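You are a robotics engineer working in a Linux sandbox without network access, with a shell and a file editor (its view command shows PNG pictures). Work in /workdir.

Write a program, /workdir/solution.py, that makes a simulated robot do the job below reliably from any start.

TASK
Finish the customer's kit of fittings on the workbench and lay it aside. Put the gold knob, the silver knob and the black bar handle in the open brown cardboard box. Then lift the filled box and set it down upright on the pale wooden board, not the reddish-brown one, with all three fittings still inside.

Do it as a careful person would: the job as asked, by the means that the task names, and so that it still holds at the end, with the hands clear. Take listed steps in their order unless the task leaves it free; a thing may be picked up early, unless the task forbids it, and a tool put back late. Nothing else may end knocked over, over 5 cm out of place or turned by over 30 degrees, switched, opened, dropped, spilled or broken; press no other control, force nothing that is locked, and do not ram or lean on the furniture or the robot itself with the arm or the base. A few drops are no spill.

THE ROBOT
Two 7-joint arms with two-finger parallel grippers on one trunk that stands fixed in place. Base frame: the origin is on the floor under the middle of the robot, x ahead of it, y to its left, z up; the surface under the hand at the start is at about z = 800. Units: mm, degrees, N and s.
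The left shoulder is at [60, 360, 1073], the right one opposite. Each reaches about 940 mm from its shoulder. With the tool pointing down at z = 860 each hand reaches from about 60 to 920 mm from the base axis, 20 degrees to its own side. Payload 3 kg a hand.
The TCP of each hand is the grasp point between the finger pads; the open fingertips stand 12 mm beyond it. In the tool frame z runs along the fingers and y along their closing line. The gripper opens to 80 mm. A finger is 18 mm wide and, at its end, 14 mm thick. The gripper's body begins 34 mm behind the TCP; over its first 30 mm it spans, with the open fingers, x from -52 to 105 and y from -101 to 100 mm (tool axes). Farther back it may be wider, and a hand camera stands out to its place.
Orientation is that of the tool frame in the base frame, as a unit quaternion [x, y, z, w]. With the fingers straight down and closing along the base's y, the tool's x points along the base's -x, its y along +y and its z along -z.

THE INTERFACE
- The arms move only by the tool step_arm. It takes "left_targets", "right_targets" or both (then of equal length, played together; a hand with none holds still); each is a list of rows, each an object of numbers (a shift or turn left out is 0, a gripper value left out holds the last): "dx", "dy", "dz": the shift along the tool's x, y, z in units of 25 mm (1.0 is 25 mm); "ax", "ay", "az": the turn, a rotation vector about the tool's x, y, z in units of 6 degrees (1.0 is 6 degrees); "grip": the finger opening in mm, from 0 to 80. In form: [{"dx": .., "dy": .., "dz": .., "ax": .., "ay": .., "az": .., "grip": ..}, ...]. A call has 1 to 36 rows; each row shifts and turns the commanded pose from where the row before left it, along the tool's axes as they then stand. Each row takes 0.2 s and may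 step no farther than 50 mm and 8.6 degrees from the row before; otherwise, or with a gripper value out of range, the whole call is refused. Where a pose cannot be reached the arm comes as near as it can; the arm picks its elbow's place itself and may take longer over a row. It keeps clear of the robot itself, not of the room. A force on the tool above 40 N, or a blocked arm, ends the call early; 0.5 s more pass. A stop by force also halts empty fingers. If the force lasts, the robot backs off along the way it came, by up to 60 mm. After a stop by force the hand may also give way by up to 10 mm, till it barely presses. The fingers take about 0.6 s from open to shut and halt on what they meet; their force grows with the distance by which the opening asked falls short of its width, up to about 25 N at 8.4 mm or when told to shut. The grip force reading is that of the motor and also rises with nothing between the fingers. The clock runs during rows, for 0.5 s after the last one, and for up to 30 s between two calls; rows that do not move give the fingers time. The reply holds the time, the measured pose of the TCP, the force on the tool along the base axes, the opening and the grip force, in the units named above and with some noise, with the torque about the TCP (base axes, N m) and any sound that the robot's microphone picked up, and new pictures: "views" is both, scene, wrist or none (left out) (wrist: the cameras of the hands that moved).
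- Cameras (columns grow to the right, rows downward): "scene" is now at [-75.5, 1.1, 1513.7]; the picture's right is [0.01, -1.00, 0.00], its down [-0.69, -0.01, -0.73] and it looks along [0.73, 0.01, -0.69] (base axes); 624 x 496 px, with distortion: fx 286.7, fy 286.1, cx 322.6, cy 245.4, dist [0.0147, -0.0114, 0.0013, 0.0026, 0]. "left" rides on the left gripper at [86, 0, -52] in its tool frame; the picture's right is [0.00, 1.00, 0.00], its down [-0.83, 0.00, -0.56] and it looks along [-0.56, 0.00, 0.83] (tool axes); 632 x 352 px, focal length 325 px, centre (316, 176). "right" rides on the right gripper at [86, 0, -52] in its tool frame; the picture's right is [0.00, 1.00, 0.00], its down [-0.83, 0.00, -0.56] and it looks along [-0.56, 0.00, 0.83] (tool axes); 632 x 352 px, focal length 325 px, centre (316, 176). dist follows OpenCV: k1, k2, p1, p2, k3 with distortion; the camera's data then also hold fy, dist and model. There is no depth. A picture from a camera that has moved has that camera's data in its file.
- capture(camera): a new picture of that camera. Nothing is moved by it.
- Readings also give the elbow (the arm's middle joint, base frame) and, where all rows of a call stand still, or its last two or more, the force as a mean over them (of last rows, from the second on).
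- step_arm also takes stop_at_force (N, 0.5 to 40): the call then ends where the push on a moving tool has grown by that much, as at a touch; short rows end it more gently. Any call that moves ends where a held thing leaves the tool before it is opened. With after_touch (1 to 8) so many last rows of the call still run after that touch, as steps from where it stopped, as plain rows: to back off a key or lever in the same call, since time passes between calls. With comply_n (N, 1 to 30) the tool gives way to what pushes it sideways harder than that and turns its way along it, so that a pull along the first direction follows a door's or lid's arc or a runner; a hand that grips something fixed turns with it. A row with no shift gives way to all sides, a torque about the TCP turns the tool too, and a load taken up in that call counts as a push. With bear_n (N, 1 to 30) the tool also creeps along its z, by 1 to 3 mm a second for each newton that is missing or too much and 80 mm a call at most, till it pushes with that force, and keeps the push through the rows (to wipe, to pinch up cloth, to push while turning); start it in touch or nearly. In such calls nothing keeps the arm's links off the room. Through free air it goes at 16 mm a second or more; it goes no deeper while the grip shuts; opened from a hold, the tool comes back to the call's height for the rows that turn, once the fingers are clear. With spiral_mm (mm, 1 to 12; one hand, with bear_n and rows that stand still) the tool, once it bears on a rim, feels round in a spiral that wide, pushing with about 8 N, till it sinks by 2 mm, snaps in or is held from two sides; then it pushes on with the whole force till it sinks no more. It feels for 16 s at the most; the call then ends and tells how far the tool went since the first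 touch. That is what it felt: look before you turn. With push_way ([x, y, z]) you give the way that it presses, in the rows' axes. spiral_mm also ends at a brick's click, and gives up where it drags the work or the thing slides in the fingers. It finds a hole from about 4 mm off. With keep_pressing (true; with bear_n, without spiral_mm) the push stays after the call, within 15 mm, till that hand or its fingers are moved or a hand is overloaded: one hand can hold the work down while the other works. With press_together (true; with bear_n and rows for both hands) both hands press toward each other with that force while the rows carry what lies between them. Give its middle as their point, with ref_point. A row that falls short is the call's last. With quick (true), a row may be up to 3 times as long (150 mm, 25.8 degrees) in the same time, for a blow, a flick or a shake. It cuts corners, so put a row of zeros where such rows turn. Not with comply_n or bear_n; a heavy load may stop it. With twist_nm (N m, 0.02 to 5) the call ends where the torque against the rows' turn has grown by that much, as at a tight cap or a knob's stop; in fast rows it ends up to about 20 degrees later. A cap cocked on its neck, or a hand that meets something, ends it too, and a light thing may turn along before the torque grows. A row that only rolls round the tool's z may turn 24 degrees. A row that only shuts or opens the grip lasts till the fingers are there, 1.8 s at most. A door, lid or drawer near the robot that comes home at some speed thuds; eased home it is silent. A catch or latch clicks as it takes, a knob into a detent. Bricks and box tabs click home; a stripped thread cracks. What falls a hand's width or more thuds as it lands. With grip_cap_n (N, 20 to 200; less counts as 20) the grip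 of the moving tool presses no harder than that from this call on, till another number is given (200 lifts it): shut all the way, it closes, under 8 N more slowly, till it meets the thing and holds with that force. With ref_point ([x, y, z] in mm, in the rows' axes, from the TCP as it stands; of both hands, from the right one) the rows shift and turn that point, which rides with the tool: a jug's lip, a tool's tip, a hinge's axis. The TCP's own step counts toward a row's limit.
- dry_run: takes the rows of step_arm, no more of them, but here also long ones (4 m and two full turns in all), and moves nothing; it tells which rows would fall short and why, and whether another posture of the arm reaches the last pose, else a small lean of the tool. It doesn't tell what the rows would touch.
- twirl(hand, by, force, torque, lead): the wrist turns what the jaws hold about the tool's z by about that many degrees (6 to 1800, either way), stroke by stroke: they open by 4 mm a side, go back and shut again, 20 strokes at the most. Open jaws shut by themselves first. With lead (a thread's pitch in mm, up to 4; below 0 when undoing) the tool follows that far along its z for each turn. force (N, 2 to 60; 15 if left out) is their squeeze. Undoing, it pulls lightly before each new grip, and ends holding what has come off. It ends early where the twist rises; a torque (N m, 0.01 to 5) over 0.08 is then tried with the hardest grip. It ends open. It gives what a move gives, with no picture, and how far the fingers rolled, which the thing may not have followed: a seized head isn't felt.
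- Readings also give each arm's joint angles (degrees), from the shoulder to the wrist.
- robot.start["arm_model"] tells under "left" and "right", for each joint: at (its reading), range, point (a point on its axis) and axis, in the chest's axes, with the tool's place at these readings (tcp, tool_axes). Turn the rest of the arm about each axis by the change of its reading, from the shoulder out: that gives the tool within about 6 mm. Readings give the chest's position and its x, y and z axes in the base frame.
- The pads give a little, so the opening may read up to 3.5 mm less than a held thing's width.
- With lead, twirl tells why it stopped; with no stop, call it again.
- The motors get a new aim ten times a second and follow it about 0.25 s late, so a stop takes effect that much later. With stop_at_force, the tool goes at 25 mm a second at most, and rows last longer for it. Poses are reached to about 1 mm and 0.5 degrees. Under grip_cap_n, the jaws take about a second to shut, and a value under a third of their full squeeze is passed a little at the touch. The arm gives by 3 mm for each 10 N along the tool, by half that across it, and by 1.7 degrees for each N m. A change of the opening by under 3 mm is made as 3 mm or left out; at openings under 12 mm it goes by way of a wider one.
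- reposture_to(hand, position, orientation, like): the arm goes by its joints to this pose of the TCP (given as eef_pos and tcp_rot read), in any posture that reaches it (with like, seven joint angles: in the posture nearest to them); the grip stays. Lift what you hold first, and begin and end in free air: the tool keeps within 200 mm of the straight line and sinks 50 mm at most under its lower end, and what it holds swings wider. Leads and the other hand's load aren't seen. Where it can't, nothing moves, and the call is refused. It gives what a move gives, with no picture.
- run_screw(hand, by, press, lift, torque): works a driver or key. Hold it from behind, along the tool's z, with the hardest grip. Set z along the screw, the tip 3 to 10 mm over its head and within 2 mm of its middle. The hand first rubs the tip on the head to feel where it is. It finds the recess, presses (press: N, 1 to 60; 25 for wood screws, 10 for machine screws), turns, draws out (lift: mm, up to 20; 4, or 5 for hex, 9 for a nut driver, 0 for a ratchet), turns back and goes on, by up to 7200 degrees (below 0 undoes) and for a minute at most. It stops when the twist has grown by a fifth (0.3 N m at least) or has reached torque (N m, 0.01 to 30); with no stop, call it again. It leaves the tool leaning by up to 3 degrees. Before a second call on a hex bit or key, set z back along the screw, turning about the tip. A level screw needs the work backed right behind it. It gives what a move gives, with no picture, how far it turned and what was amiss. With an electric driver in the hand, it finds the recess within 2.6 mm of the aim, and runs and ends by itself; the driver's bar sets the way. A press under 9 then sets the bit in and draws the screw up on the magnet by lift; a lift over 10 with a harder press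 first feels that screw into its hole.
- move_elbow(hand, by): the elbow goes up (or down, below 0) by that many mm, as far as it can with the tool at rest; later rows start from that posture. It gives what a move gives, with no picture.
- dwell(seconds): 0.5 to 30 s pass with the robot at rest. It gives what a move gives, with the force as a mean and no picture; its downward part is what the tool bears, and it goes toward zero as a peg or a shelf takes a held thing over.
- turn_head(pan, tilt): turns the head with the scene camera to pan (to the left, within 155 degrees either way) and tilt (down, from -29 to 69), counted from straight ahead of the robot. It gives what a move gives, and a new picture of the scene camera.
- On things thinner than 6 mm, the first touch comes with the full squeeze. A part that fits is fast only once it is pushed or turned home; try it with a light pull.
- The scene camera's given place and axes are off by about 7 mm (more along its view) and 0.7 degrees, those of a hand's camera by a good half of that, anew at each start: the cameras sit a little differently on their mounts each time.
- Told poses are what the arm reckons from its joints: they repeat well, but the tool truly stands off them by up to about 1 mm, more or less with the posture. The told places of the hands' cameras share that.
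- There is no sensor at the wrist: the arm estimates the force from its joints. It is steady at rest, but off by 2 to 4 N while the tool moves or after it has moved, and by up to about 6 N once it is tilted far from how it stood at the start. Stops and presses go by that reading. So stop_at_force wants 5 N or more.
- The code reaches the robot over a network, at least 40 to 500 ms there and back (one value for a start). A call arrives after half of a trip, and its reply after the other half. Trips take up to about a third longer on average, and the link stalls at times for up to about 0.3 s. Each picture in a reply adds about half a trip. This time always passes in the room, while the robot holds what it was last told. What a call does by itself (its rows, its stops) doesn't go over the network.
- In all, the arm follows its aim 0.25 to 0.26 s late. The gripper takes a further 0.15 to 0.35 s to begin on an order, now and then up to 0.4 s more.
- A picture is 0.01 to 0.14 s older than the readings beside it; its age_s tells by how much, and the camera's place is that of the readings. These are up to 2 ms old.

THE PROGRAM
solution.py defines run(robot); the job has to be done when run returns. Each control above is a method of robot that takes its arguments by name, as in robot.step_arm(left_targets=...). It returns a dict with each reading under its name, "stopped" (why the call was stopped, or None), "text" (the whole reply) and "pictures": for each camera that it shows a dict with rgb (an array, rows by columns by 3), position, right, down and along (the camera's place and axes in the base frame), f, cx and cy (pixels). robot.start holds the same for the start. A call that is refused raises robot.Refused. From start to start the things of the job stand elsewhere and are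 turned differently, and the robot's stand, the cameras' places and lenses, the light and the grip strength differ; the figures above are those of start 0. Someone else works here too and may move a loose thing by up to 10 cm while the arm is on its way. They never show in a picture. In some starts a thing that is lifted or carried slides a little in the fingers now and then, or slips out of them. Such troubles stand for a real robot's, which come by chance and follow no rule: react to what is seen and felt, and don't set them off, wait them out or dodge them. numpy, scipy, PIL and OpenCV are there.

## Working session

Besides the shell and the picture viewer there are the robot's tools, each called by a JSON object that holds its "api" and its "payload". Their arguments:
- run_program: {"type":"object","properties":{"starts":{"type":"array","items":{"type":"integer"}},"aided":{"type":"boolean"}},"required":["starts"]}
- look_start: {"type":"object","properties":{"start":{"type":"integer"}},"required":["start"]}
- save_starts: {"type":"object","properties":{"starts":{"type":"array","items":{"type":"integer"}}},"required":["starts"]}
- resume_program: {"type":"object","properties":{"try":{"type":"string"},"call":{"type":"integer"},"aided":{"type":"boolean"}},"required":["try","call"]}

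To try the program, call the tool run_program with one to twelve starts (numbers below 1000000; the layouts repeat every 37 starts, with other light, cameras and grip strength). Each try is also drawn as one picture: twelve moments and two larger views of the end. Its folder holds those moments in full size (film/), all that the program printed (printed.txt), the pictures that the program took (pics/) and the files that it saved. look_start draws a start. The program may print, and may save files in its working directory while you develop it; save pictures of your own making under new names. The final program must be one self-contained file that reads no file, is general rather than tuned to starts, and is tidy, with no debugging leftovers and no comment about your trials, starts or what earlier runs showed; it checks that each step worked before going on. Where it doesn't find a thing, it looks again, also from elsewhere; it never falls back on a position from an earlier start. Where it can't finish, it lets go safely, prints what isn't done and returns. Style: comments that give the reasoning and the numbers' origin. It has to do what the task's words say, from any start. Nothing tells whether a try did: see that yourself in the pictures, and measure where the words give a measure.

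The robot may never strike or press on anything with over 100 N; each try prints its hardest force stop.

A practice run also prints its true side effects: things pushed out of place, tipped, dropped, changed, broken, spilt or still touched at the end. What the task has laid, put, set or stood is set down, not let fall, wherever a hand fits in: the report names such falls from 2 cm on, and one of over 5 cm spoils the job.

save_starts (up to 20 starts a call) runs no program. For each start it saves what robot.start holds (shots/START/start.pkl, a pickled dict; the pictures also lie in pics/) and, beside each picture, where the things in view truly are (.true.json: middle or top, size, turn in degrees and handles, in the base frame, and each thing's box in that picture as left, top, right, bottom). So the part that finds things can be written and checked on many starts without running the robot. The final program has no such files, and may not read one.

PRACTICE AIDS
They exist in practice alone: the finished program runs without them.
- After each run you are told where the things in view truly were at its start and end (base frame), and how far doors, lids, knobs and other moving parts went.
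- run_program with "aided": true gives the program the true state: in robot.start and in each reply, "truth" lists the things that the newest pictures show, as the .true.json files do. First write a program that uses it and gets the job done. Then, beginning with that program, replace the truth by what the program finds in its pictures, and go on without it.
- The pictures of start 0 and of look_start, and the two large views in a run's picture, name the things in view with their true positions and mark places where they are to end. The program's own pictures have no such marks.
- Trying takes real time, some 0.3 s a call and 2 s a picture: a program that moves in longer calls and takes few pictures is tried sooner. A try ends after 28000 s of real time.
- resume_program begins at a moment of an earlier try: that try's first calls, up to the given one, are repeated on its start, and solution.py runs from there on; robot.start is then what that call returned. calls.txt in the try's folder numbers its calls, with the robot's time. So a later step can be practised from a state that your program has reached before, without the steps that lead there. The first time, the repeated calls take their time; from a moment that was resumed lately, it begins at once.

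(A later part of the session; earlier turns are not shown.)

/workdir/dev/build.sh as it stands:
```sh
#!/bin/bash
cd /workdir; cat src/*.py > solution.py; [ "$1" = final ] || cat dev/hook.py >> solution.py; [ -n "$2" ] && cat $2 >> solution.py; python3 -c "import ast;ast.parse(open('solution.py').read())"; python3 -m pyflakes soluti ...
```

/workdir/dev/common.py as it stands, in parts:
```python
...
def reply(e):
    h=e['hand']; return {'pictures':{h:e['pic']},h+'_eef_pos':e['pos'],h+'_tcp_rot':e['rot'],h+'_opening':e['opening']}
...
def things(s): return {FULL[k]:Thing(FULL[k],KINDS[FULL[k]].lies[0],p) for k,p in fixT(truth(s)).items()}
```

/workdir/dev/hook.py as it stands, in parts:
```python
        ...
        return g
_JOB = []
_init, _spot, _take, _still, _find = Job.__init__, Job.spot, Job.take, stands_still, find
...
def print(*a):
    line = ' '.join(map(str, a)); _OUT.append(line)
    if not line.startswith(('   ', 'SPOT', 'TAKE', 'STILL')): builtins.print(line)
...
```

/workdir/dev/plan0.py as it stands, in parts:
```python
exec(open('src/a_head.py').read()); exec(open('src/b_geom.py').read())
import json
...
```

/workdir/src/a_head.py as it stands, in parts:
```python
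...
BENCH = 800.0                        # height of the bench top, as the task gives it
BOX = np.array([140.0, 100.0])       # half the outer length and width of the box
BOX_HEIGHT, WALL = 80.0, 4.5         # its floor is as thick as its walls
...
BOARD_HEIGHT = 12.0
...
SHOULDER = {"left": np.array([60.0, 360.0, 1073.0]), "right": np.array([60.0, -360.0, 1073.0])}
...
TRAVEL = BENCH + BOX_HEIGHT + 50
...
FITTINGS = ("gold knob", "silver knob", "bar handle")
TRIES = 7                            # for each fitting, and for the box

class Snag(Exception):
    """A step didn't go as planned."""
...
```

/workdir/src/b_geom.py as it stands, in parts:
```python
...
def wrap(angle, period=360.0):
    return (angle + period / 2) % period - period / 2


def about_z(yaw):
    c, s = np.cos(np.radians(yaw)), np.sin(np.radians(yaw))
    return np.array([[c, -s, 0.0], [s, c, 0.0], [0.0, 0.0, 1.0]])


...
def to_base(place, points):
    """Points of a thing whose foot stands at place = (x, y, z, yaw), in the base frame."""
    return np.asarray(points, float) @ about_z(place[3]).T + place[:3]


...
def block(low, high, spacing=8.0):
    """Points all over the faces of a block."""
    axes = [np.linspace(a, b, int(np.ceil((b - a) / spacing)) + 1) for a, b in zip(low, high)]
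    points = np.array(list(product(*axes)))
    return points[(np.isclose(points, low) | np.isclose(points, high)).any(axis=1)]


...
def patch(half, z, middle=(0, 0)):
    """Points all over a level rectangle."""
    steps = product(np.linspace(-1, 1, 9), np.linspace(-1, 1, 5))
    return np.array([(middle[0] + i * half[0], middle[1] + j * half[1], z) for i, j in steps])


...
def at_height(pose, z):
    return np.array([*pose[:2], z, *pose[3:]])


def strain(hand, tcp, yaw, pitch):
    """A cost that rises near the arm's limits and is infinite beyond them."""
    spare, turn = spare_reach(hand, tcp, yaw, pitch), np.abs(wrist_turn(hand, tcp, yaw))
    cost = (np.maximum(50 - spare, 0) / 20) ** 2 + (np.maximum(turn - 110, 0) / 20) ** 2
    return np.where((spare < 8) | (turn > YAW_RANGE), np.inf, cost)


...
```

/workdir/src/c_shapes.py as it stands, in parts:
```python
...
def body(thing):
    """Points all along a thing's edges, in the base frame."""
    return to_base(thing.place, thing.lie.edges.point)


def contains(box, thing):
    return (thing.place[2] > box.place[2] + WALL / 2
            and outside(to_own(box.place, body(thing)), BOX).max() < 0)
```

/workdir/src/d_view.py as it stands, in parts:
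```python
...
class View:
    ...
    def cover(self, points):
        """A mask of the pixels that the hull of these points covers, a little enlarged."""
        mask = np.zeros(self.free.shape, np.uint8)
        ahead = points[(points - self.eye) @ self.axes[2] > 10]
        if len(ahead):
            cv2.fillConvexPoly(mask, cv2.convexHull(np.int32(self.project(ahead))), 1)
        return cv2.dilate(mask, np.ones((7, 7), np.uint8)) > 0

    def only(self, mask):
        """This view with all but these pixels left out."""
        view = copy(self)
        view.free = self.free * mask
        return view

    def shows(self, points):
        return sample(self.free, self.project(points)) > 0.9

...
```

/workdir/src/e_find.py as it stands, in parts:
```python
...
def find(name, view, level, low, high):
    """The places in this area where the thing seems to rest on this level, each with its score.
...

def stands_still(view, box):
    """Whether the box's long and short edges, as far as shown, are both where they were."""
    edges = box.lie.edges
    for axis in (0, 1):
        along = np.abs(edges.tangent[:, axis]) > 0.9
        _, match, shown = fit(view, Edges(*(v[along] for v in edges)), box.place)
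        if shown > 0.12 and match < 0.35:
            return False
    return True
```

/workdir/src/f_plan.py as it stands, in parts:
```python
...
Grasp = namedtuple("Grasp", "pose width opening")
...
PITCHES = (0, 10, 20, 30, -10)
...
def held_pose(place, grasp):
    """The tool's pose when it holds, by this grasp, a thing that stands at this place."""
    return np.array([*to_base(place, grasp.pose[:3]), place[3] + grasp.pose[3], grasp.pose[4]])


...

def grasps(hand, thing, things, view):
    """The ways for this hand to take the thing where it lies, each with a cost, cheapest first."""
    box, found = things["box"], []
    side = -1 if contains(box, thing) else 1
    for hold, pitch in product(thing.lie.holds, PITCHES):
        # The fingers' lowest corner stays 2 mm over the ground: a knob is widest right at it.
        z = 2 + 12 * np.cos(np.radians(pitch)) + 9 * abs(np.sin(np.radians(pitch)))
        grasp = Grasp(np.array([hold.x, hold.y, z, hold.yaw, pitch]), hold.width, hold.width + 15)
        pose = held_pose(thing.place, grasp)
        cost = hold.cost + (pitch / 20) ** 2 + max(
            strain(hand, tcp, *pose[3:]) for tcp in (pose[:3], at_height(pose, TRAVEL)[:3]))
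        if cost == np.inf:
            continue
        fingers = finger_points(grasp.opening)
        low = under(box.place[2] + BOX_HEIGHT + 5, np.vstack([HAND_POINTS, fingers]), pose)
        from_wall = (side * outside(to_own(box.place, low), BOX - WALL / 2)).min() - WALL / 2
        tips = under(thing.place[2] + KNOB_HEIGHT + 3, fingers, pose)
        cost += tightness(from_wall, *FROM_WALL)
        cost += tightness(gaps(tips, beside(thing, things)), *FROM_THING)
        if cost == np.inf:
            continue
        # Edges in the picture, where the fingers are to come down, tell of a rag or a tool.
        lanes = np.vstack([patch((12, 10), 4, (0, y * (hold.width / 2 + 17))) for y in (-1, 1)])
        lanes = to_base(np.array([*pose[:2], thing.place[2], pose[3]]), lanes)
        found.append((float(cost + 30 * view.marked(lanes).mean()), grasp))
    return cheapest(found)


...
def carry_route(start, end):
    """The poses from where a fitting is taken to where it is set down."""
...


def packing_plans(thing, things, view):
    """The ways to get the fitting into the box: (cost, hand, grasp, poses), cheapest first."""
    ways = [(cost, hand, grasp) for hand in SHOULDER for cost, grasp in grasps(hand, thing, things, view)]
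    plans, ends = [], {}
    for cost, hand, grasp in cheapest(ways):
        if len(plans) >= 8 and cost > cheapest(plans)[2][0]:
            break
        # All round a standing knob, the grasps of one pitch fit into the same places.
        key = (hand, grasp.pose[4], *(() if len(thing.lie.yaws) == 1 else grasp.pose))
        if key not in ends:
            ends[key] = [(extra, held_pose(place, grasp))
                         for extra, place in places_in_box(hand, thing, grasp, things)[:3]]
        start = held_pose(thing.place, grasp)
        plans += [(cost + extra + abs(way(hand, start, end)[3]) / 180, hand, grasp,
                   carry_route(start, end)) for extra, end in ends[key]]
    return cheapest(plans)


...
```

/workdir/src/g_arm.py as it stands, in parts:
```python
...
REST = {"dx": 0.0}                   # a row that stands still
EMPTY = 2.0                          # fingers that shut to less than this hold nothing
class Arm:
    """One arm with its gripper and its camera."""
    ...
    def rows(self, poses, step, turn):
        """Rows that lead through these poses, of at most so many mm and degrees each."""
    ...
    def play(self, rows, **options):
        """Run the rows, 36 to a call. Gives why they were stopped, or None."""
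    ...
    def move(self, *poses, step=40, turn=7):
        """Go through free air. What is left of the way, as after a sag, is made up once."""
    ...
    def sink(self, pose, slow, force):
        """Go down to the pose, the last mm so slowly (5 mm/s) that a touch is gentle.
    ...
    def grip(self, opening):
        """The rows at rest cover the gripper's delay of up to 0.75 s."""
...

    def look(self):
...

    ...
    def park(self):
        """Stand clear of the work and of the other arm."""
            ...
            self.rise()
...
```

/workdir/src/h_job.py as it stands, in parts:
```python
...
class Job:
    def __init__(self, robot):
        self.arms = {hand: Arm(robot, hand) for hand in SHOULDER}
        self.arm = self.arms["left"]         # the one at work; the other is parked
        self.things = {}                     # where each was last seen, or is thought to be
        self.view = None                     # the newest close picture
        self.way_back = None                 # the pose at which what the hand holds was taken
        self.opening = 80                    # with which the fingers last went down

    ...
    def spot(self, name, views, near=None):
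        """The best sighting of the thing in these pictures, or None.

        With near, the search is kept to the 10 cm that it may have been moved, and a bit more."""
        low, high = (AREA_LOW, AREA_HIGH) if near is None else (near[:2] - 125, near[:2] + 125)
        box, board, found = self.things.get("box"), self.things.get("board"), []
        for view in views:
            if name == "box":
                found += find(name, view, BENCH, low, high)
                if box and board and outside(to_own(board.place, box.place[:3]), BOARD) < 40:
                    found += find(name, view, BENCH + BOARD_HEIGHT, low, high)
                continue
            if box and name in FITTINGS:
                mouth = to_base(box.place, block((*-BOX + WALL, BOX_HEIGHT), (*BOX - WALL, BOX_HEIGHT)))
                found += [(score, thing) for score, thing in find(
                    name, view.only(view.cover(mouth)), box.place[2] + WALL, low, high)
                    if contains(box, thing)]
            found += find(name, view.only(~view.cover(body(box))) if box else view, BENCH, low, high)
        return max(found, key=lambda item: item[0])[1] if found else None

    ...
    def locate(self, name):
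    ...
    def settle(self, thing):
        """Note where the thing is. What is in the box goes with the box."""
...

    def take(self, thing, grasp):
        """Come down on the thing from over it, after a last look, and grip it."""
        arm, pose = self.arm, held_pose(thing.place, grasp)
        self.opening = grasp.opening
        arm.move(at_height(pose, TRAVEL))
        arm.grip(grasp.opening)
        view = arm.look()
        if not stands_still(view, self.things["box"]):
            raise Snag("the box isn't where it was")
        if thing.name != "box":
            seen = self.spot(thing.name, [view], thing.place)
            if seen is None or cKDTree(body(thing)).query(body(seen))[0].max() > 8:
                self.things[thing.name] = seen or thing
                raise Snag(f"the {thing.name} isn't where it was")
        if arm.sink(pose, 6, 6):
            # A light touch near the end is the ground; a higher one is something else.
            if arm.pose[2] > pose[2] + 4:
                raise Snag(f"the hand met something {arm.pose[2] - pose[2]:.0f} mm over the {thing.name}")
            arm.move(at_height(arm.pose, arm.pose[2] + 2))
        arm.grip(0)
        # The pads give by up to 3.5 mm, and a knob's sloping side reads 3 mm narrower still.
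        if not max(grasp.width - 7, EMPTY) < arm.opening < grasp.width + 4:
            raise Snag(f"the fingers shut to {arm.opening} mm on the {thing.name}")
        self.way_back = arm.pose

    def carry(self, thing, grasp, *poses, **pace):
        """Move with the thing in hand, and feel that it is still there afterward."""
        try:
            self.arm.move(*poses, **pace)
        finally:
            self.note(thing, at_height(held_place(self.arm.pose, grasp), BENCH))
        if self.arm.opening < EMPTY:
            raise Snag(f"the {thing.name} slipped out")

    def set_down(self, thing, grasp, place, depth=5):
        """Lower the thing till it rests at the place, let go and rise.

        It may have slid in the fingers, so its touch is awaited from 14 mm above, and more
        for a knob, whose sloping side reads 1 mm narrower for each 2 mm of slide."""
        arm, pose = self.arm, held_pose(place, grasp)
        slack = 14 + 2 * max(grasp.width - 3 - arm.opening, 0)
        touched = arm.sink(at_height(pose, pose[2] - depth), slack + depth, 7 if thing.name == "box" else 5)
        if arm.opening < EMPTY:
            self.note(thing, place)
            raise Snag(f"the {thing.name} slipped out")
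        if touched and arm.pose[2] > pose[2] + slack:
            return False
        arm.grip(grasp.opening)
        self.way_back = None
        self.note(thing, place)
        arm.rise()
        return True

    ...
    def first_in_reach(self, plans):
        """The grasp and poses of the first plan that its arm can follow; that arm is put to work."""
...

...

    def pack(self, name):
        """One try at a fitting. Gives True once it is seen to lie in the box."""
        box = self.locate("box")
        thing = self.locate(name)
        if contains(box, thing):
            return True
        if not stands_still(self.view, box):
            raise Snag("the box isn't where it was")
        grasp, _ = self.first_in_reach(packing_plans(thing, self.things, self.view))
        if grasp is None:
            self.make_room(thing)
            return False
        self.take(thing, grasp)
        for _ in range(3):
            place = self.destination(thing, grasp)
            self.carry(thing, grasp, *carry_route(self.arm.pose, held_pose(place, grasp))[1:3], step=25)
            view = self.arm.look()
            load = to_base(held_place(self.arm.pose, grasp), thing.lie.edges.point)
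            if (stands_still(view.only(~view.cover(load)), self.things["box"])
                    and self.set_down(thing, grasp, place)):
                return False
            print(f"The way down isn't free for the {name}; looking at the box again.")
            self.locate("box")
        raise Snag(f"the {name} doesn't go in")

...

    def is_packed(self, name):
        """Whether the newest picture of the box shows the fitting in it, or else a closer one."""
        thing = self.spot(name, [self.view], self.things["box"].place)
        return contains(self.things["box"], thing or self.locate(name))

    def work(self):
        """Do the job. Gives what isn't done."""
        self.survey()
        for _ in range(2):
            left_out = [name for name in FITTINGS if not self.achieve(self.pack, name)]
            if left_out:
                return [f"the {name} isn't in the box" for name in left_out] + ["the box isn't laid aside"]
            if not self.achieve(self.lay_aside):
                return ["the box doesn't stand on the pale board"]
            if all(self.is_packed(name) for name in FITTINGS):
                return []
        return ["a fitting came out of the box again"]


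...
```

```bash
cd /workdir && python3 - <<'E'
p='src/f_plan.py'; s=open(p).read()
a=s.index('def grasps('); b=s.index("        if cost == np.inf:\n            continue\n        fingers")
s=s[:a]+'''def low_grasp(hold, pitch):
    """The grasp with the fingertips on the ground.

    Only there do the pads' faces meet a knob's widest ring; higher up, its sloping side wedges
    it out of them. Pitched fingers stand on a corner, which goes 3 mm past the hold."""
    c, s = np.cos(np.radians(pitch)), abs(np.sin(np.radians(pitch)))
    point = about_z(hold.yaw) @ [np.sign(pitch) * (3 + 12 * s - 9 * c), 0, 12 * c + 9 * s]
    return Grasp(np.array([*(point + [hold.x, hold.y, 0]), hold.yaw, pitch]), hold.width, hold.width + 15)


def grasps(hand, thing, things, view, tried):
    """The ways for this hand to take the thing where it lies, each with a cost, cheapest first.

    Those like the poses already tried in vain cost more."""
    box, found = things["box"], []
    side = -1 if contains(box, thing) else 1
    for hold, pitch in product(thing.lie.holds, PITCHES):
        grasp = low_grasp(hold, pitch)
        pose = held_pose(thing.place, grasp)
        cost = hold.cost + (pitch / (10 if "knob" in thing.name else 20)) ** 2
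        cost += sum(3 * np.exp(-(wrap(pose[3] - old[3]) / 30) ** 2 - ((pitch - old[4]) / 10) ** 2)
                    for old in tried)
        cost += max(strain(hand, tcp, *pose[3:]) for tcp in (pose[:3], at_height(pose, TRAVEL)[:3]))
'''+s[b:]
s=s.replace("def packing_plans(thing, things, view):","def packing_plans(thing, things, view, tried=()):").replace("ways = [(cost, hand, grasp) for hand in SHOULDER for cost, grasp in grasps(hand, thing, things, view)]","ways = [(cost, hand, grasp) for hand in SHOULDER\n            for cost, grasp in grasps(hand, thing, things, view, tried)]")
s=s.replace('''        lanes = np.vstack([patch((12, 10), 4, (0, y * (hold.width / 2 + 17))) for y in (-1, 1)])''','''        lanes = np.vstack([patch((12, 10), 2, (0, y * (hold.width / 2 + 17))) for y in (-1, 1)])''')
open(p,'w').write(s)

p='src/h_job.py'; s=open(p).read()
s=s.replace("        self.opening = 80   ","        self.tried = {name: [] for name in FITTINGS}     # the poses at which each was gripped\n        self.opening = 80   ")
a=s.index("    def take(self"); b=s.index("    def carry(self")
s=s[:a]+'''    def last_look(self, thing):
        """From over the thing, see that neither it nor the box was moved. Gives its small shift."""
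        view, box = self.arm.look(), self.things["box"]
        if not stands_still(view, box):
            raise Snag("the box isn't where it was")
        if thing.name == "box" or ground_view(view, box, contains(box, thing)).outline_shown(thing) < 0.55:
            return np.zeros(2)
        seen = self.spot(thing.name, [view], thing.place)
        if seen is None or cKDTree(body(thing)).query(body(seen))[0].max() > 6:
            self.things[thing.name] = seen or thing
            raise Snag(f"the {thing.name} isn't where it was")
        return seen.place[:2] - thing.place[:2]

    def take(self, thing, grasp):
        """Come down on the thing from over it, and grip it."""
        arm, pose = self.arm, held_pose(thing.place, grasp)
        self.opening = grasp.opening
        arm.move(at_height(pose, TRAVEL))
        arm.grip(grasp.opening)
        pose[:2] += self.last_look(thing)
        if thing.name in FITTINGS:
            self.tried[thing.name].append(pose)
        # The fingers feel for the ground, which they find within 2 mm of where it should be.
        # A fitting may also have fallen on something low, such as the board.
        depth, leeway = (0, 0) if thing.name == "box" else (3, BOARD_HEIGHT + 2)
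        if arm.sink(at_height(pose, pose[2] - depth), depth + 6, 5) and arm.pose[2] > pose[2] + leeway:
            raise Snag(f"the hand met something {arm.pose[2] - pose[2]:.0f} mm over the {thing.name}")
        arm.grip(0)
        # The pads give by up to 3.5 mm, and a knob held a little high reads narrower still.
        if not max(grasp.width - 5, EMPTY) < arm.opening < grasp.width + 4:
            raise Snag(f"the fingers shut to {arm.opening} mm on the {thing.name}")
        self.way_back = arm.pose

'''+s[b:]
s=s.replace('''            if box and name in FITTINGS:
                mouth = to_base(box.place, block((*-BOX + WALL, BOX_HEIGHT), (*BOX - WALL, BOX_HEIGHT)))
                found += [(score, thing) for score, thing in find(
                    name, view.only(view.cover(mouth)), box.place[2] + WALL, low, high)
                    if contains(box, thing)]
            found += find(name, view.only(~view.cover(body(box))) if box else view, BENCH, low, high)
''','''            if box and name in FITTINGS:
                inner = find(name, ground_view(view, box, True), box.place[2] + WALL, low, high)
                found += [(score, thing) for score, thing in inner if contains(box, thing)]
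            found += find(name, ground_view(view, box, False) if box else view, BENCH, low, high)
''')
s=s.replace('''        box = self.locate("box")
        thing = self.locate(name)
        if contains(box, thing):
            return True
        if not stands_still(self.view, box):
            raise Snag("the box isn't where it was")
        grasp, _ = self.first_in_reach(packing_plans(thing, self.things, self.view))
''','''        box = self.locate("box")
        if self.is_packed(name):
            return True
        if not stands_still(self.view, box):
            raise Snag("the box isn't where it was")
        thing = self.things[name]
        grasp, _ = self.first_in_reach(packing_plans(thing, self.things, self.view, self.tried[name]))
''')
a=s.index("    def is_packed("); b=s.index("    def work(")
s=s[:a]+s[b:]
s=s.replace('''    def pack(self, name):''','''    def is_packed(self, name):
        """Whether the newest picture shows the fitting in the box, or else a closer one does."""
        box, last = self.things["box"], self.things.get(name)
        seen = last and contains(box, last) and self.spot(name, [self.view], last.place)
        if seen and contains(box, seen):
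            self.settle(seen)
            return True
        return contains(box, self.locate(name))

    def pack(self, name):''')
s=s.replace('''            self.carry(thing, grasp, *carry_route(self.arm.pose, held_pose(place, grasp))[1:3], step=25)
''','''            self.carry(thing, grasp, *carry_route(self.arm.pose, held_pose(place, grasp))[1:3], step=20)
''')
s=s.replace("slack = 14 + 2 * max(grasp.width - 3 - arm.opening, 0)","slack = 14 + 2 * max(grasp.width - 2 - arm.opening, 0)")
open(p,'w').write(s)

p='src/e_find.py'; s=open(p).read()
s=s.replace('''def stands_still(''','''def ground_view(view, box, inside):
    """The part of the picture that looks in at the box's mouth, or else the part beside the box."""
    if inside:
        mouth = block((*(WALL - BOX), BOX_HEIGHT), (*(BOX - WALL), BOX_HEIGHT))
        return view.only(view.cover(to_base(box.place, mouth)))
    return view.only(~view.cover(body(box)))


def stands_still(''')
open(p,'w').write(s)
p='src/h_job.py'; s=open(p).read()
s=s.replace('''        if thing.name == "box" or ground_view(view, box, contains(box, thing)).outline_shown(thing) < 0.55:
            return np.zeros(2)
''','''        # A wall of the box may hide a fitting from here; then the fingers have to tell.
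        if (thing.name == "box"
                or ground_view(view, box, contains(box, thing)).shows(body(thing)).mean() < 0.6):
            return np.zeros(2)
''')
open(p,'w').write(s)
p='src/a_head.py'; s=open(p).read()
s=s.replace("TRIES = 7 ","TRIES = 10")
open(p,'w').write(s)
E
sed -i 's/^_JOB = \[\]/_JOB = []; np.set_printoptions(suppress=True)/' dev/hook.py; dev/build.sh
cat > dev/sum.py <<'E'
import sys,glob,re,numpy as np
for d in sorted(glob.glob(f'runs/{sys.argv[1]}_*')):
    L=open(d+'/trace.txt').read().split('\n')
    S={}
    for l in L:
        m=re.match(r'SPOT (\w+).* lie(\d) sc ([\d.]+)(?: err ([\d.]+))?',l)
        if m: S.setdefault(m[1],[]).append((float(m[3]),float(m[4] or 0),int(m[2])))
    st=[(a,b) for l in L if l.startswith('STILL True') for a,b in eval(l[11:]) if b>.12]
    print(d[5:],' '.join(f"{k}:{min(x[0] for x in v):.2f}/{max(x[1] for x in v[1:] or v):.0f}{'L' if any(x[2] for x in v) else ''}" for k,v in S.items()),'still',min(st)[0] if st else '', 'none',sum('none' in l for l in L if l.startswith('SPOT') and 'board' not in l),'dry',sum('dry:' in l for l in L),'|',' '.join(re.sub(r'TAKE (\w\w).* (l|r)\w+ \[.* (-?\d+)\. *\]',r'\1\2\3',l) for l in L if l.startswith('TAKE')))
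E
```

```text
1250 solution.py
```

{"api": "run_program", "payload": {"starts": [11,10,16,13], "aided": true}}

```text
start 11: the program ran to its end; ended at 317 s after 146 calls; force stops 0; side effects: none; picture: runs/013_start11/film.png
truly, at the start (base frame, mm): cabinet knob middle [591.0, 269.0, 813.0], turned -26.0 degrees; open order box middle [849.0, -82.0, 840.0], turned -179.0 degrees; bar handle middle [725.0, 297.0, 806.0], turned 119.0 degrees; cabinet knob middle [618.0, -79.0, 813.0], turned 17.0 degrees; pale shelf blank middle [756.0, -365.0, 806.0], turned -161.0 degrees; cotton rag middle [736.0, 465.0, 815.0], its own corners [[670.0, 389.0, 805.0], [645.0, 449.0, 801.0], [818.0, 488.0, 802.0], [822.0, 404.0, 801.0]], 30% lying open; small wax tin middle [840.0, 310.0, 812.0], turned 0.0 degrees
truly, at the end (base frame, mm): cabinet knob middle [746.0, -398.0, 829.0], turned 0.0 degrees; open order box middle [755.0, -363.0, 852.0], turned -161.0 degrees; bar handle middle [789.0, -348.0, 822.0], turned 99.0 degrees; cabinet knob middle [724.0, -331.0, 829.0], turned 36.0 degrees; cotton rag middle [736.0, 465.0, 815.0], its own corners [[670.0, 389.0, 805.0], [645.0, 449.0, 801.0], [818.0, 488.0, 802.0], [822.0, 404.0, 801.0]], 30% lying open
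Shifting the box, to get the gold knob into it.
Done: the filled box stands on the pale board.

start 10: the program ran to its end; ended at 669 s after 333 calls; force stops 1, the hardest at 40 N; side effects: none; picture: runs/013_start10/film.png
truly, at the start (base frame, mm): cabinet knob middle [602.0, 410.0, 813.0], turned -29.0 degrees; open order box middle [783.0, -108.0, 840.0], turned 89.0 degrees; bar handle middle [731.0, 303.0, 806.0], turned 94.0 degrees; cabinet knob middle [614.0, -146.0, 813.0], turned 165.0 degrees; pale shelf blank middle [663.0, -369.0, 806.0], turned 165.0 degrees; small wax tin middle [840.0, 310.0, 812.0], turned 0.0 degrees
truly, at the end (base frame, mm): cabinet knob middle [683.0, -368.0, 829.0], turned 79.0 degrees; open order box middle [661.0, -368.0, 852.0], turned -15.0 degrees; bar handle middle [649.0, -372.0, 822.0], turned 75.0 degrees; cabinet knob middle [670.0, -420.0, 829.0], turned 110.0 degrees; pale shelf blank middle [663.0, -369.0, 806.0], turned 165.0 degrees; cotton rag middle [736.0, 465.0, 815.0], its own corners [[670.0, 389.0, 805.0], [645.0, 449.0, 801.0], [818.0, 488.0, 802.0], [822.0, 404.0, 801.0]], 30% lying open
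Trying again: the left hand was stopped in row 3 (left hand): the held thing left the tool; the commanded pose is now the measured one
Trying again: the left hand was stopped in row 3 (left hand): the held thing left the tool; the commanded pose is now the measured one
Trying again: the fingers shut to 0.0 mm on the gold knob
Trying again: the left hand was stopped in row 5 (left hand): the held thing left the tool; the commanded pose is now the measured one
Trying again: the right hand was stopped in row 4 (right hand): the held thing left the tool; the commanded pose is now the measured one
Trying again: the right hand was stopped in row 4 (right hand): the held thing left the tool; the commanded pose is now the measured one
Trying again: the right hand was stopped in row 6 (right hand): the held thing left the tool; the commanded pose is now the measured one
Trying again: the right hand was stopped in row 3 (right hand): the force on the tool passed its limit at 40 N (the readings are from after the stop); the commanded pose is now the measured one
Trying again: the right hand was stopped in row 4 (right hand): the held thing left the tool; the commanded pose is now the measured one
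Trying again: the right hand was stopped in row 4 (right hand): the held thing left the tool; the commanded pose is now the measured one
Trying again: the right hand was stopped in row 4 (right hand): the held thing left the tool; the commanded pose is now the measured one
Shifting the box, to get the bar handle into it.
Done: the filled box stands on the pale board.

start 16: the program ran to its end; ended at 351 s after 178 calls; force stops 0; side effects: none; picture: runs/013_start16/film.png
truly, at the start (base frame, mm): cabinet knob middle [539.0, 326.0, 813.0], turned -152.0 degrees; open order box middle [591.0, -48.0, 840.0], turned -90.0 degrees; bar handle middle [582.0, 132.0, 806.0], turned 178.0 degrees; cabinet knob middle [573.0, -334.0, 813.0], turned 149.0 degrees; pale shelf blank middle [792.0, -337.0, 806.0], turned 168.0 degrees; cotton rag middle [686.0, 365.0, 815.0], its own corners [[620.0, 289.0, 805.0], [595.0, 349.0, 801.0], [768.0, 388.0, 802.0], [772.0, 304.0, 801.0]], 30% lying open; small wax tin middle [790.0, 210.0, 812.0], turned 0.0 degrees
truly, at the end (base frame, mm): cabinet knob middle [820.0, -314.0, 829.0], turned -72.0 degrees; open order box middle [791.0, -339.0, 852.0], turned -12.0 degrees; bar handle middle [764.0, -254.0, 822.0], turned -12.0 degrees; cabinet knob middle [804.0, -379.0, 829.0], turned -40.0 degrees; cotton rag middle [686.0, 365.0, 815.0], its own corners [[620.0, 289.0, 805.0], [595.0, 349.0, 801.0], [768.0, 388.0, 802.0], [772.0, 304.0, 801.0]], 30% lying open
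truly, parts that move: moisture meter button slides from 0 (shut) to 4 (open) mm: -0 at the start, -0 to -0 on the way, -0 at the end
Trying again: the right hand was stopped in row 4 (right hand): the held thing left the tool; the commanded pose is now the measured one
Trying again: something is in the way of the box
Trying again: the right hand was stopped in row 8 (right hand): the held thing left the tool; the commanded pose is now the measured one
Done: the filled box stands on the pale board.

start 13: the program ran to its end; ended at 343 s after 164 calls; force stops 0; side effects: none; picture: runs/013_start13/film.png
truly, at the start (base frame, mm): cabinet knob middle [581.0, 142.0, 813.0], turned 79.0 degrees; open order box middle [660.0, -10.0, 840.0], turned -180.0 degrees; bar handle middle [644.0, 249.0, 806.0], turned -180.0 degrees; cabinet knob middle [758.0, -155.0, 813.0], turned 154.0 degrees; pale shelf blank middle [877.0, -459.0, 806.0], turned -175.0 degrees; cotton rag middle [686.0, 365.0, 815.0], its own corners [[620.0, 289.0, 805.0], [595.0, 349.0, 801.0], [768.0, 388.0, 802.0], [772.0, 304.0, 801.0]], 30% lying open; small wax tin middle [790.0, 210.0, 812.0], turned 0.0 degrees
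truly, at the end (base frame, mm): cabinet knob middle [905.0, -510.0, 829.0], turned 70.0 degrees; open order box middle [879.0, -457.0, 852.0], turned -176.0 degrees; bar handle middle [852.0, -461.0, 822.0], turned -86.0 degrees; cabinet knob middle [897.0, -428.0, 829.0], turned 165.0 degrees; pale shelf blank middle [877.0, -459.0, 806.0], turned -175.0 degrees; cotton rag middle [686.0, 365.0, 815.0], its own corners [[620.0, 289.0, 805.0], [595.0, 349.0, 801.0], [768.0, 388.0, 802.0], [772.0, 304.0, 801.0]], 30% lying open
Trying again: the right hand was stopped in row 3 (right hand): the held thing left the tool; the commanded pose is now the measured one
Shifting the box, to get the silver knob into it.
Done: the filled box stands on the pale board.
```

```bash
cd /workdir && python3 dev/sum.py 013; cat > dev/slips.py <<'E'
import sys,glob,re
for d in sorted(glob.glob(f'runs/{sys.argv[1]}*')):
    L=open(d+'/trace.txt').read().split('\n'); print(d)
    i=0
    for i,l in enumerate(L):
        if not l.startswith('TAKE'): continue
        out=[]; 
        for m in L[i+1:]:
            if m.startswith(('TAKE','Trying','SPOT box')): break
            r=re.match(r'   #\d+ t(\d+) \w n(\d+) \[.*, (\S+)\] op (\S+) F \[.*, (\S+)\] T .*?\] (.*)',m)
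            if r and (out or 'guard' in r[6]) and 'PIC' not in m: out.append(f"{float(r[3])-800:.1f}/{r[4]}"+('T' if 'as much' in m or 'changed' in m else 'X' if 'left the tool' in m else '!' if 'limit' in m else ''))
        print('  ',re.sub(r'\s+',' ',l[5:]),' '.join(out[1:9]))
E
python3 dev/slips.py 013_start10; python3 dev/slips.py 013_start16;  python3 dev/slips.py 013_start13
```

```text
013_start10 box:0.50/2 board:0.79/0 gold:0.46/2 silver:0.45/1 bar:0.50/2 still 0.57 none 0 dry 0 | gol20 gol20 gol20 gol20 gol20 sir-10 sir20 sir20 sir-10 sir20 sir20 sir20 sir30 bor0 bal10 bor0
013_start11 box:0.45/2 board:0.64/4 gold:0.46/3 silver:0.39/2 bar:0.49/2 still 0.55 none 3 dry 0 | bor10 gol0 sir-10 bal20 bor0
013_start13 box:0.50/2 board:0.65/3 gold:0.43/1 silver:0.41/2 bar:0.47/2 still 0.5 none 0 dry 9 | gor20 gor20 bol0 sir0 bal10 bor20
013_start16 box:0.46/3 board:0.67/2 gold:0.51/3 silver:0.41/2 bar:0.46/2 still 0.5 none 3 dry 0 | gol0 sir0 sir0 bar20 bor0 bor0 bor0
runs/013_start10
   gold knob left [ 1.2 0.7 14.4 210. 20. ] 14.9/46.1T 17.1/27.4 66.6/0.0X
   gold knob left [ 0. 1.4 14.4 270. 20. ] 14.7/46.1T 15.8/28.8 66.1/0.0X
   gold knob left [ -1.3 0.4 14.4 345. 20. ] 14.5/46.1T 14.4/0.0
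   gold knob left [ -0.7 1.2 14.4 300. 20. ] 14.5/46.1T 15.9/27.7 99.4/0.0X
   gold knob left [-1.3 -0.4 14.4 15. 20. ] 14.5/46.1T 14.7/29.2 129.5/28.8 129.5/28.8 33.9/28.8 19.4/28.8T 19.4/46.1 130.1/46.1
   silver knob right [ 3.8 0. 13.4 0. -10. ] 13.7/46.1T 14.8/29.2 70.9/0.0X
   silver knob right [ 1.4 -0. 14.4 180. 20. ] 15.0/45.7T 15.4/28.4 71.4/0.0X
   silver knob right [ 1.2 -0.7 14.4 150. 20. ] 14.8/46.1T 16.0/28.1 110.0/0.0X
   silver knob right [ 3.7 -1. 13.4 345. -10. ] 13.8/46.1T 17.1/27.0 40.5/0.0!
   silver knob right [ 1.3 0.4 14.4 195. 20. ] 14.6/45.7T 15.8/28.1 70.8/0.0X
   silver knob right [ 1.3 -0.4 14.4 165. 20. ] 14.8/46.4T 16.3/28.1 70.8/0.0X
   silver knob right [ 1.3 0.4 14.4 195. 20. ] 14.8/45.7T 17.6/27.0 70.7/0.0X
   silver knob right [ -1.2 0.3 14.9 165. 30. ] 15.1/46.1T 15.4/28.8 129.7/28.4 35.3/28.4 19.5/28.4T 19.5/45.7 130.4/45.7 255.5/45.7
   box right [ 6.7 97.8 51. 0. 0. ] 51.1/39.6 50.9/4.0 93.3/4.0 92.2/4.0 65.5/4.0 51.5/4.0T 51.1/40.0 129.5/40.0
   bar handle left [11.2 0. 13.4 0. 10. ] 13.4/24.8 13.4/9.4 127.2/9.7 130.1/9.7 32.6/9.7 17.4/9.7T 17.4/24.5 130.2/24.5
   box right [ 2.8 97.8 51. 0. 0. ] 50.4/40.0 50.4/4.0 92.7/4.0 94.1/4.0 76.7/4.0 62.6/4.0T 62.6/40.0 130.2/40.0
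runs/013_start16
   gold knob left [ 0. 0. 12. 0. 0.] 12.4/46.0T 12.5/29.0 131.4/29.0 30.5/29.0 17.0/29.0T 17.0/46.0 129.6/46.0 256.8/46.0
   silver knob right [ 0. 0. 12. 150. 0.] 12.2/46.0T 12.2/29.0 83.0/0.0X
   silver knob right [ 0. 0. 12. 90. 0.] 12.3/45.8T 12.3/29.5 129.2/29.0 31.0/28.8 18.7/28.8T 18.7/45.8 129.6/45.8 257.1/45.8
   bar handle right [-64. 18.6 14.4 90. 20. ] 21.0/23.8T 21.0/9.0 129.3/9.0 33.7/9.0 24.8/9.0T 24.8/24.0 130.0/24.0 256.6/24.0
   box right [ 0.1 -97.8 51. 0. 0. ] 51.0/40.0 51.0/4.0 93.0/3.8 92.9/3.8 90.3/3.8T
   box right [ 0.1 -97.8 51. 0. 0. ] 51.6/39.8 51.8/4.0 93.0/4.0 93.4/0.0X
   box right [ 0.1 -97.8 51. 0. 0. ] 51.3/40.0 51.4/4.0 92.9/4.0 92.8/4.0 76.9/4.0 63.5/4.0T 63.6/40.0 129.7/40.0
runs/013_start13
   gold knob right [ 0.4 -1.3 14.4 105. 20. ] 14.4/46.1T 16.8/27.0 65.0/0.0X
   gold knob right [ 0.4 -1.3 14.4 105. 20. ] 14.5/46.1T 14.6/28.4 129.9/28.4 34.4/28.4 19.0/28.1T 19.0/46.1 129.9/46.1 256.1/46.1
   box left [ 3.6 97.8 51. 0. 0. ] 51.2/40.0 50.7/4.0 93.2/4.0 92.5/4.0 64.8/4.0 50.7/4.0T 50.8/40.0 129.5/40.0
   silver knob right [ 0. 0. 12. 90. 0.] 12.0/46.1T 13.2/28.4 129.1/28.1 30.3/28.1 20.5/28.1T 20.2/46.1 130.5/46.1 256.6/46.1
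   bar handle left [-11.2 -0. 13.4 180. 10. ] 13.4/24.8T 13.4/9.4 129.1/9.4 31.4/9.4 20.5/9.4T 20.5/25.2 130.3/25.2 256.3/25.2
   box right [ 4.6 97.8 61.4 180. 20. ] 61.5/40.0 61.6/4.0 102.8/4.0 105.6/4.0 106.0/4.0 103.5/4.0 87.4/4.0 73.8/4.0T
```

```bash
cd /workdir && cat > dev/e6.py <<'E'

def run(robot):
    arm = Arm(robot, 'left'); Arm(robot, 'right').park(); rng = np.random.default_rng(1)
    def knob():
        T = [t for t in arm.reply['truth'] if 'knob' in t['name'] and t['centre'][1] > 0]
        return T[0] if T else None
    k = knob(); res = {}
    arm.move(np.array([*k['centre'][:2], 930, -90, 0])); arm.look()
    combos = [(0,0,g,c) for g in (0,3,8) for c in (200,20)] + [(20,s,0,c) for s in (-7,-4,-1,2) for c in (200,20)]
    for rep in range(6):
      for pitch, shift, gap, cap in combos:
        k = knob() or k
        if k['tilt'] > 5: builtins.print('tipped', k); break
        yaw = rng.uniform(-130, -50)
        z = 800 + gap + 12*np.cos(np.radians(pitch)) + 9*abs(np.sin(np.radians(pitch)))
        pose = np.array([*k['centre'][:2], z, yaw, pitch]); pose[:3] += about_z(yaw) @ [-shift, 0, 0]
        arm.play([{'grip': 46.}] + arm.rows([at_height(pose, 850), at_height(pose, z+4)], 15, 7) + [REST]*2)
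        arm.sink(at_height(pose, z - 3*(gap == 0)), 20, 5); z0 = arm.pose[2]
        arm.play([{'grip': 0.}] + [REST]*4, grip_cap_n=cap); o = arm.opening; z1 = arm.pose[2]
        lost = arm.play(arm.rows([at_height(pose, z+15), at_height(pose, z+15) + [0, -2, 0, 0, 0]], 15, 7) + [REST]*5) or arm.opening < 2
        slid = o - arm.opening
        if not lost: arm.play(arm.rows([at_height(pose, z + 2*slid) + [0, -2, 0, 0, 0]], 4, 7) + [REST])
        arm.play([{'grip': 46.}] + [REST]*2 + arm.rows([at_height(arm.pose, 850)], 20, 7) + [REST])
        res.setdefault((pitch, shift, gap, cap), []).append(f"{z1-z0:.1f}/{o:.1f}" + ('X' if lost else f's{slid:.1f}' if slid > .3 else ''))
    for c, r in res.items(): builtins.print(c, ' '.join(r))
E
dev/build.sh dev dev/e6.py
```

```text
1275 solution.py
```

{"api": "run_program", "payload": {"starts": [10], "aided": true}}

```text
start 10: the program ran to its end; ended at 780 s after 377 calls; force stops 0; side effects: knob tipped; knob on the floor; picture: runs/014_start10/film.png
truly, at the start (base frame, mm): cabinet knob middle [602.0, 410.0, 813.0], turned -29.0 degrees; open order box middle [783.0, -108.0, 840.0], turned 89.0 degrees; bar handle middle [731.0, 303.0, 806.0], turned 94.0 degrees; cabinet knob middle [614.0, -146.0, 813.0], turned 165.0 degrees; pale shelf blank middle [663.0, -369.0, 806.0], turned 165.0 degrees; small wax tin middle [840.0, 310.0, 812.0], turned 0.0 degrees
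truly, at the end (base frame, mm): cabinet knob middle [583.0, 791.0, 12.0], turned -160.0 degrees; open order box middle [783.0, -108.0, 840.0], turned 89.0 degrees; bar handle middle [731.0, 303.0, 806.0], turned 94.0 degrees; cabinet knob middle [614.0, -146.0, 813.0], turned 165.0 degrees; pale shelf blank middle [663.0, -369.0, 806.0], turned 165.0 degrees; cotton rag middle [736.0, 465.0, 815.0], its own corners [[670.0, 389.0, 804.0], [645.0, 449.0, 801.0], [818.0, 488.0, 802.0], [822.0, 404.0, 801.0]], 30% lying open; small wax tin middle [840.0, 310.0, 812.0], turned 0.0 degrees; cross screwdriver middle [980.0, 540.0, 815.0], turned 178.0 degrees
tipped {'name': 'cabinet knob', 'centre': [583.0, 791.0, 12.0], 'size': [32.0, 30.0, 26.0], 'yaw': -160.0, 'tilt': 104, 'foot_top_z': [-11.0, 34.0]}
tipped {'name': 'cabinet knob', 'centre': [583.0, 791.0, 12.0], 'size': [32.0, 30.0, 26.0], 'yaw': -160.0, 'tilt': 104, 'foot_top_z': [-11.0, 34.0]}
(0, 0, 0, 200) 0.0/30.2 1.1/28.4s7.2 0.4/28.8s1.8 2.6/27.7s5.7 2.6/27.7s5.7
(0, 0, 0, 20) 1.4/28.4 1.3/29.5s1.8 0.7/28.8 1.5/28.4 -0.1/29.2
(0, 0, 3, 200) 1.6/26.6s6.4 2.2/26.6s6.4 0.5/27.0s7.2 2.7/25.9s5.4 0.8/27.4s7.6
(0, 0, 3, 20) 1.0/27.4 0.2/28.8 -0.5/28.1 1.6/27.4s0.8 0.1/27.4
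(0, 0, 8, 200) 1.5/24.8 1.9/24.5s7.2 1.6/24.1s6.8 0.4/25.2X 1.9/24.5
(0, 0, 8, 20) -0.1/25.6s0.4 0.3/24.8 1.1/25.6 0.0/25.9 0.2/24.8
(20, -7, 0, 200) 1.0/27.0s8.6 0.9/26.6X 1.4/26.3X 1.1/27.0s9.4 1.7/26.6s7.9
(20, -7, 0, 20) 0.9/27.0s7.6 1.3/26.6s7.2 1.1/27.4s8.0 0.9/27.7s10.1
(20, -4, 0, 200) 0.9/27.4s8.7 1.9/26.6s7.5 1.3/27.4s8.7 1.0/27.7s9.0
(20, -4, 0, 20) 0.4/27.7s8.6 0.8/27.7s9.0 0.2/28.4X 0.1/28.1s7.9
(20, -1, 0, 200) 0.4/28.8s9.7 0.7/28.1s9.4 0.6/28.4s9.3 2.0/27.4s8.3
(20, -1, 0, 20) 0.5/28.8s9.4 0.4/28.8s9.7 0.3/28.8 1.5/27.7s7.9
(20, 2, 0, 200) 2.7/27.4s6.9 1.5/28.8s9.4 2.2/27.7s7.9 1.4/28.1
(20, 2, 0, 20) 0.0/28.8 0.6/29.2 0.4/29.5s9.3 0.9/29.2s9.0
```

```bash
cd /workdir && python3 - <<'E'
s=open('dev/e6.py').read()
a=s.index("    combos ="); b=s.index("    for rep")
s=s[:a]+"    combos = [(p,s,0,c) for p,s in ((0,0),(20,2)) for c in ((0,20),(28.5,200),(27,200),(25,200),(27,20),(24,20))] + [(20,4,0,(27,20)),(10,3,0,(27,20)),(10,0,0,(27,20))]\n"+s[b:]
s=s.replace("arm.play([{'grip': 0.}] + [REST]*4, grip_cap_n=cap); o = arm.opening;","arm.play([{'grip': float(cap[0])}] + [REST]*4, grip_cap_n=cap[1]); o = arm.opening; ff = arm.reply['left_finger_force'];")
s=s.replace("or arm.opening < 2\n","or arm.opening < 2\n        up = knob()['centre'][2] - 813\n")
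s=s.replace("""f"{z1-z0:.1f}/{o:.1f}" + ('X' if lost else f's{slid:.1f}' if slid > .3 else ''))""","""f"{z1-z0:.1f}/{o:.1f}/{ff:.0f}N" + ('X' if lost or up < 5 else f's{15-up:.0f}' if up < 13 else ''))""")
s=s.replace("range(6)","range(5)").replace("builtins.print('tipped', k); break","break")
open('dev/e6.py','w').write(s)
E
dev/build.sh dev dev/e6.py
```

```text
1276 solution.py
```

{"api": "run_program", "payload": {"starts": [10], "aided": true}}

```text
start 10: the program ran to its end; ended at 917 s after 440 calls; force stops 0; side effects: none; picture: runs/015_start10/film.png
truly, at the start (base frame, mm): cabinet knob middle [602.0, 410.0, 813.0], turned -29.0 degrees; open order box middle [783.0, -108.0, 840.0], turned 89.0 degrees; bar handle middle [731.0, 303.0, 806.0], turned 94.0 degrees; cabinet knob middle [614.0, -146.0, 813.0], turned 165.0 degrees; pale shelf blank middle [663.0, -369.0, 806.0], turned 165.0 degrees; small wax tin middle [840.0, 310.0, 812.0], turned 0.0 degrees
truly, at the end (base frame, mm): cabinet knob middle [598.0, 326.0, 813.0], turned 23.0 degrees; open order box middle [783.0, -108.0, 840.0], turned 89.0 degrees; bar handle middle [731.0, 303.0, 806.0], turned 94.0 degrees; cabinet knob middle [614.0, -146.0, 813.0], turned 165.0 degrees; pale shelf blank middle [663.0, -369.0, 806.0], turned 165.0 degrees; cotton rag middle [736.0, 465.0, 815.0], its own corners [[670.0, 389.0, 805.0], [645.0, 449.0, 801.0], [818.0, 488.0, 802.0], [822.0, 404.0, 801.0]], 30% lying open; small wax tin middle [840.0, 310.0, 812.0], turned 0.0 degrees; try square middle [990.0, 347.0, 808.0], turned 100.0 degrees; steel parts tray middle [950.0, 120.0, 811.0], turned -180.0 degrees
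(0, 0, 0, (0, 20)) 1.6/29.2/18Ns5 0.3/29.9/18N 0.1/29.2/18N 1.7/28.4/18Ns3 0.0/30.2/19N
(0, 0, 0, (28.5, 200)) 0.0/29.2/18N 0.2/30.2/18N 0.4/28.8/22NX -0.1/29.2/18N 0.0/29.2/18N
(0, 0, 0, (27, 200)) 0.9/28.8/18N 0.4/29.2/18N 0.2/29.2/18N 0.0/30.2/18N 0.2/30.2/18N
(0, 0, 0, (25, 200)) 0.7/29.2/18N 0.0/30.2/22N 1.0/29.5/20N 0.9/29.2/21N 0.0/30.2/22N
(0, 0, 0, (27, 20)) 0.0/30.2/18N 1.2/28.8/18Ns3 0.0/29.2/18N 0.0/30.2/18N 0.4/29.2/17N
(0, 0, 0, (24, 20)) 1.2/28.4/18Ns3 0.0/29.2/18N 1.8/28.8/18Ns4 1.7/28.4/17Ns4 0.3/29.9/18N
(20, 2, 0, (0, 20)) 0.2/28.8/18N 0.0/29.2/18N -0.1/28.8/18N 1.3/28.8/17Ns3 1.3/28.8/16NX
(20, 2, 0, (28.5, 200)) 0.0/28.8/23N 4.3/26.6/17NX 0.6/28.4/22Ns5 0.5/28.4/22Ns5 0.6/29.2/18N
(20, 2, 0, (27, 200)) 0.9/29.2/17N 0.9/28.4/18Ns3 0.5/28.8/17Ns3 1.8/28.1/18NX 0.6/28.8/17N
(20, 2, 0, (25, 200)) -0.1/28.8/18N 0.0/28.8/18N 0.3/28.8/18N 0.8/28.4/18Ns3 1.8/28.4/19NX
(20, 2, 0, (27, 20)) 1.6/28.4/16NX 0.5/29.5/18NX 1.9/28.1/18NX 1.0/28.8/18N 1.7/28.4/17NX
(20, 2, 0, (24, 20)) 0.6/29.2/18NX 0.0/28.8/18N 0.5/29.5/18NX 0.2/29.5/18NX 0.4/28.8/18N
(20, 4, 0, (27, 20)) 0.7/29.2/17N 0.7/29.2/18Ns3 0.8/29.2/18N 0.1/29.2/18N 0.1/29.2/19N
(10, 3, 0, (27, 20)) 0.5/28.8/18N 0.1/28.8/18N 0.5/29.5/18NX 0.8/28.8/18N 0.8/28.4/17Ns3
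(10, 0, 0, (27, 20)) 0.8/28.1/18N 1.5/28.1/18Ns3 1.7/28.1/18NX 0.8/28.4/17N 0.6/29.2/18NX
```

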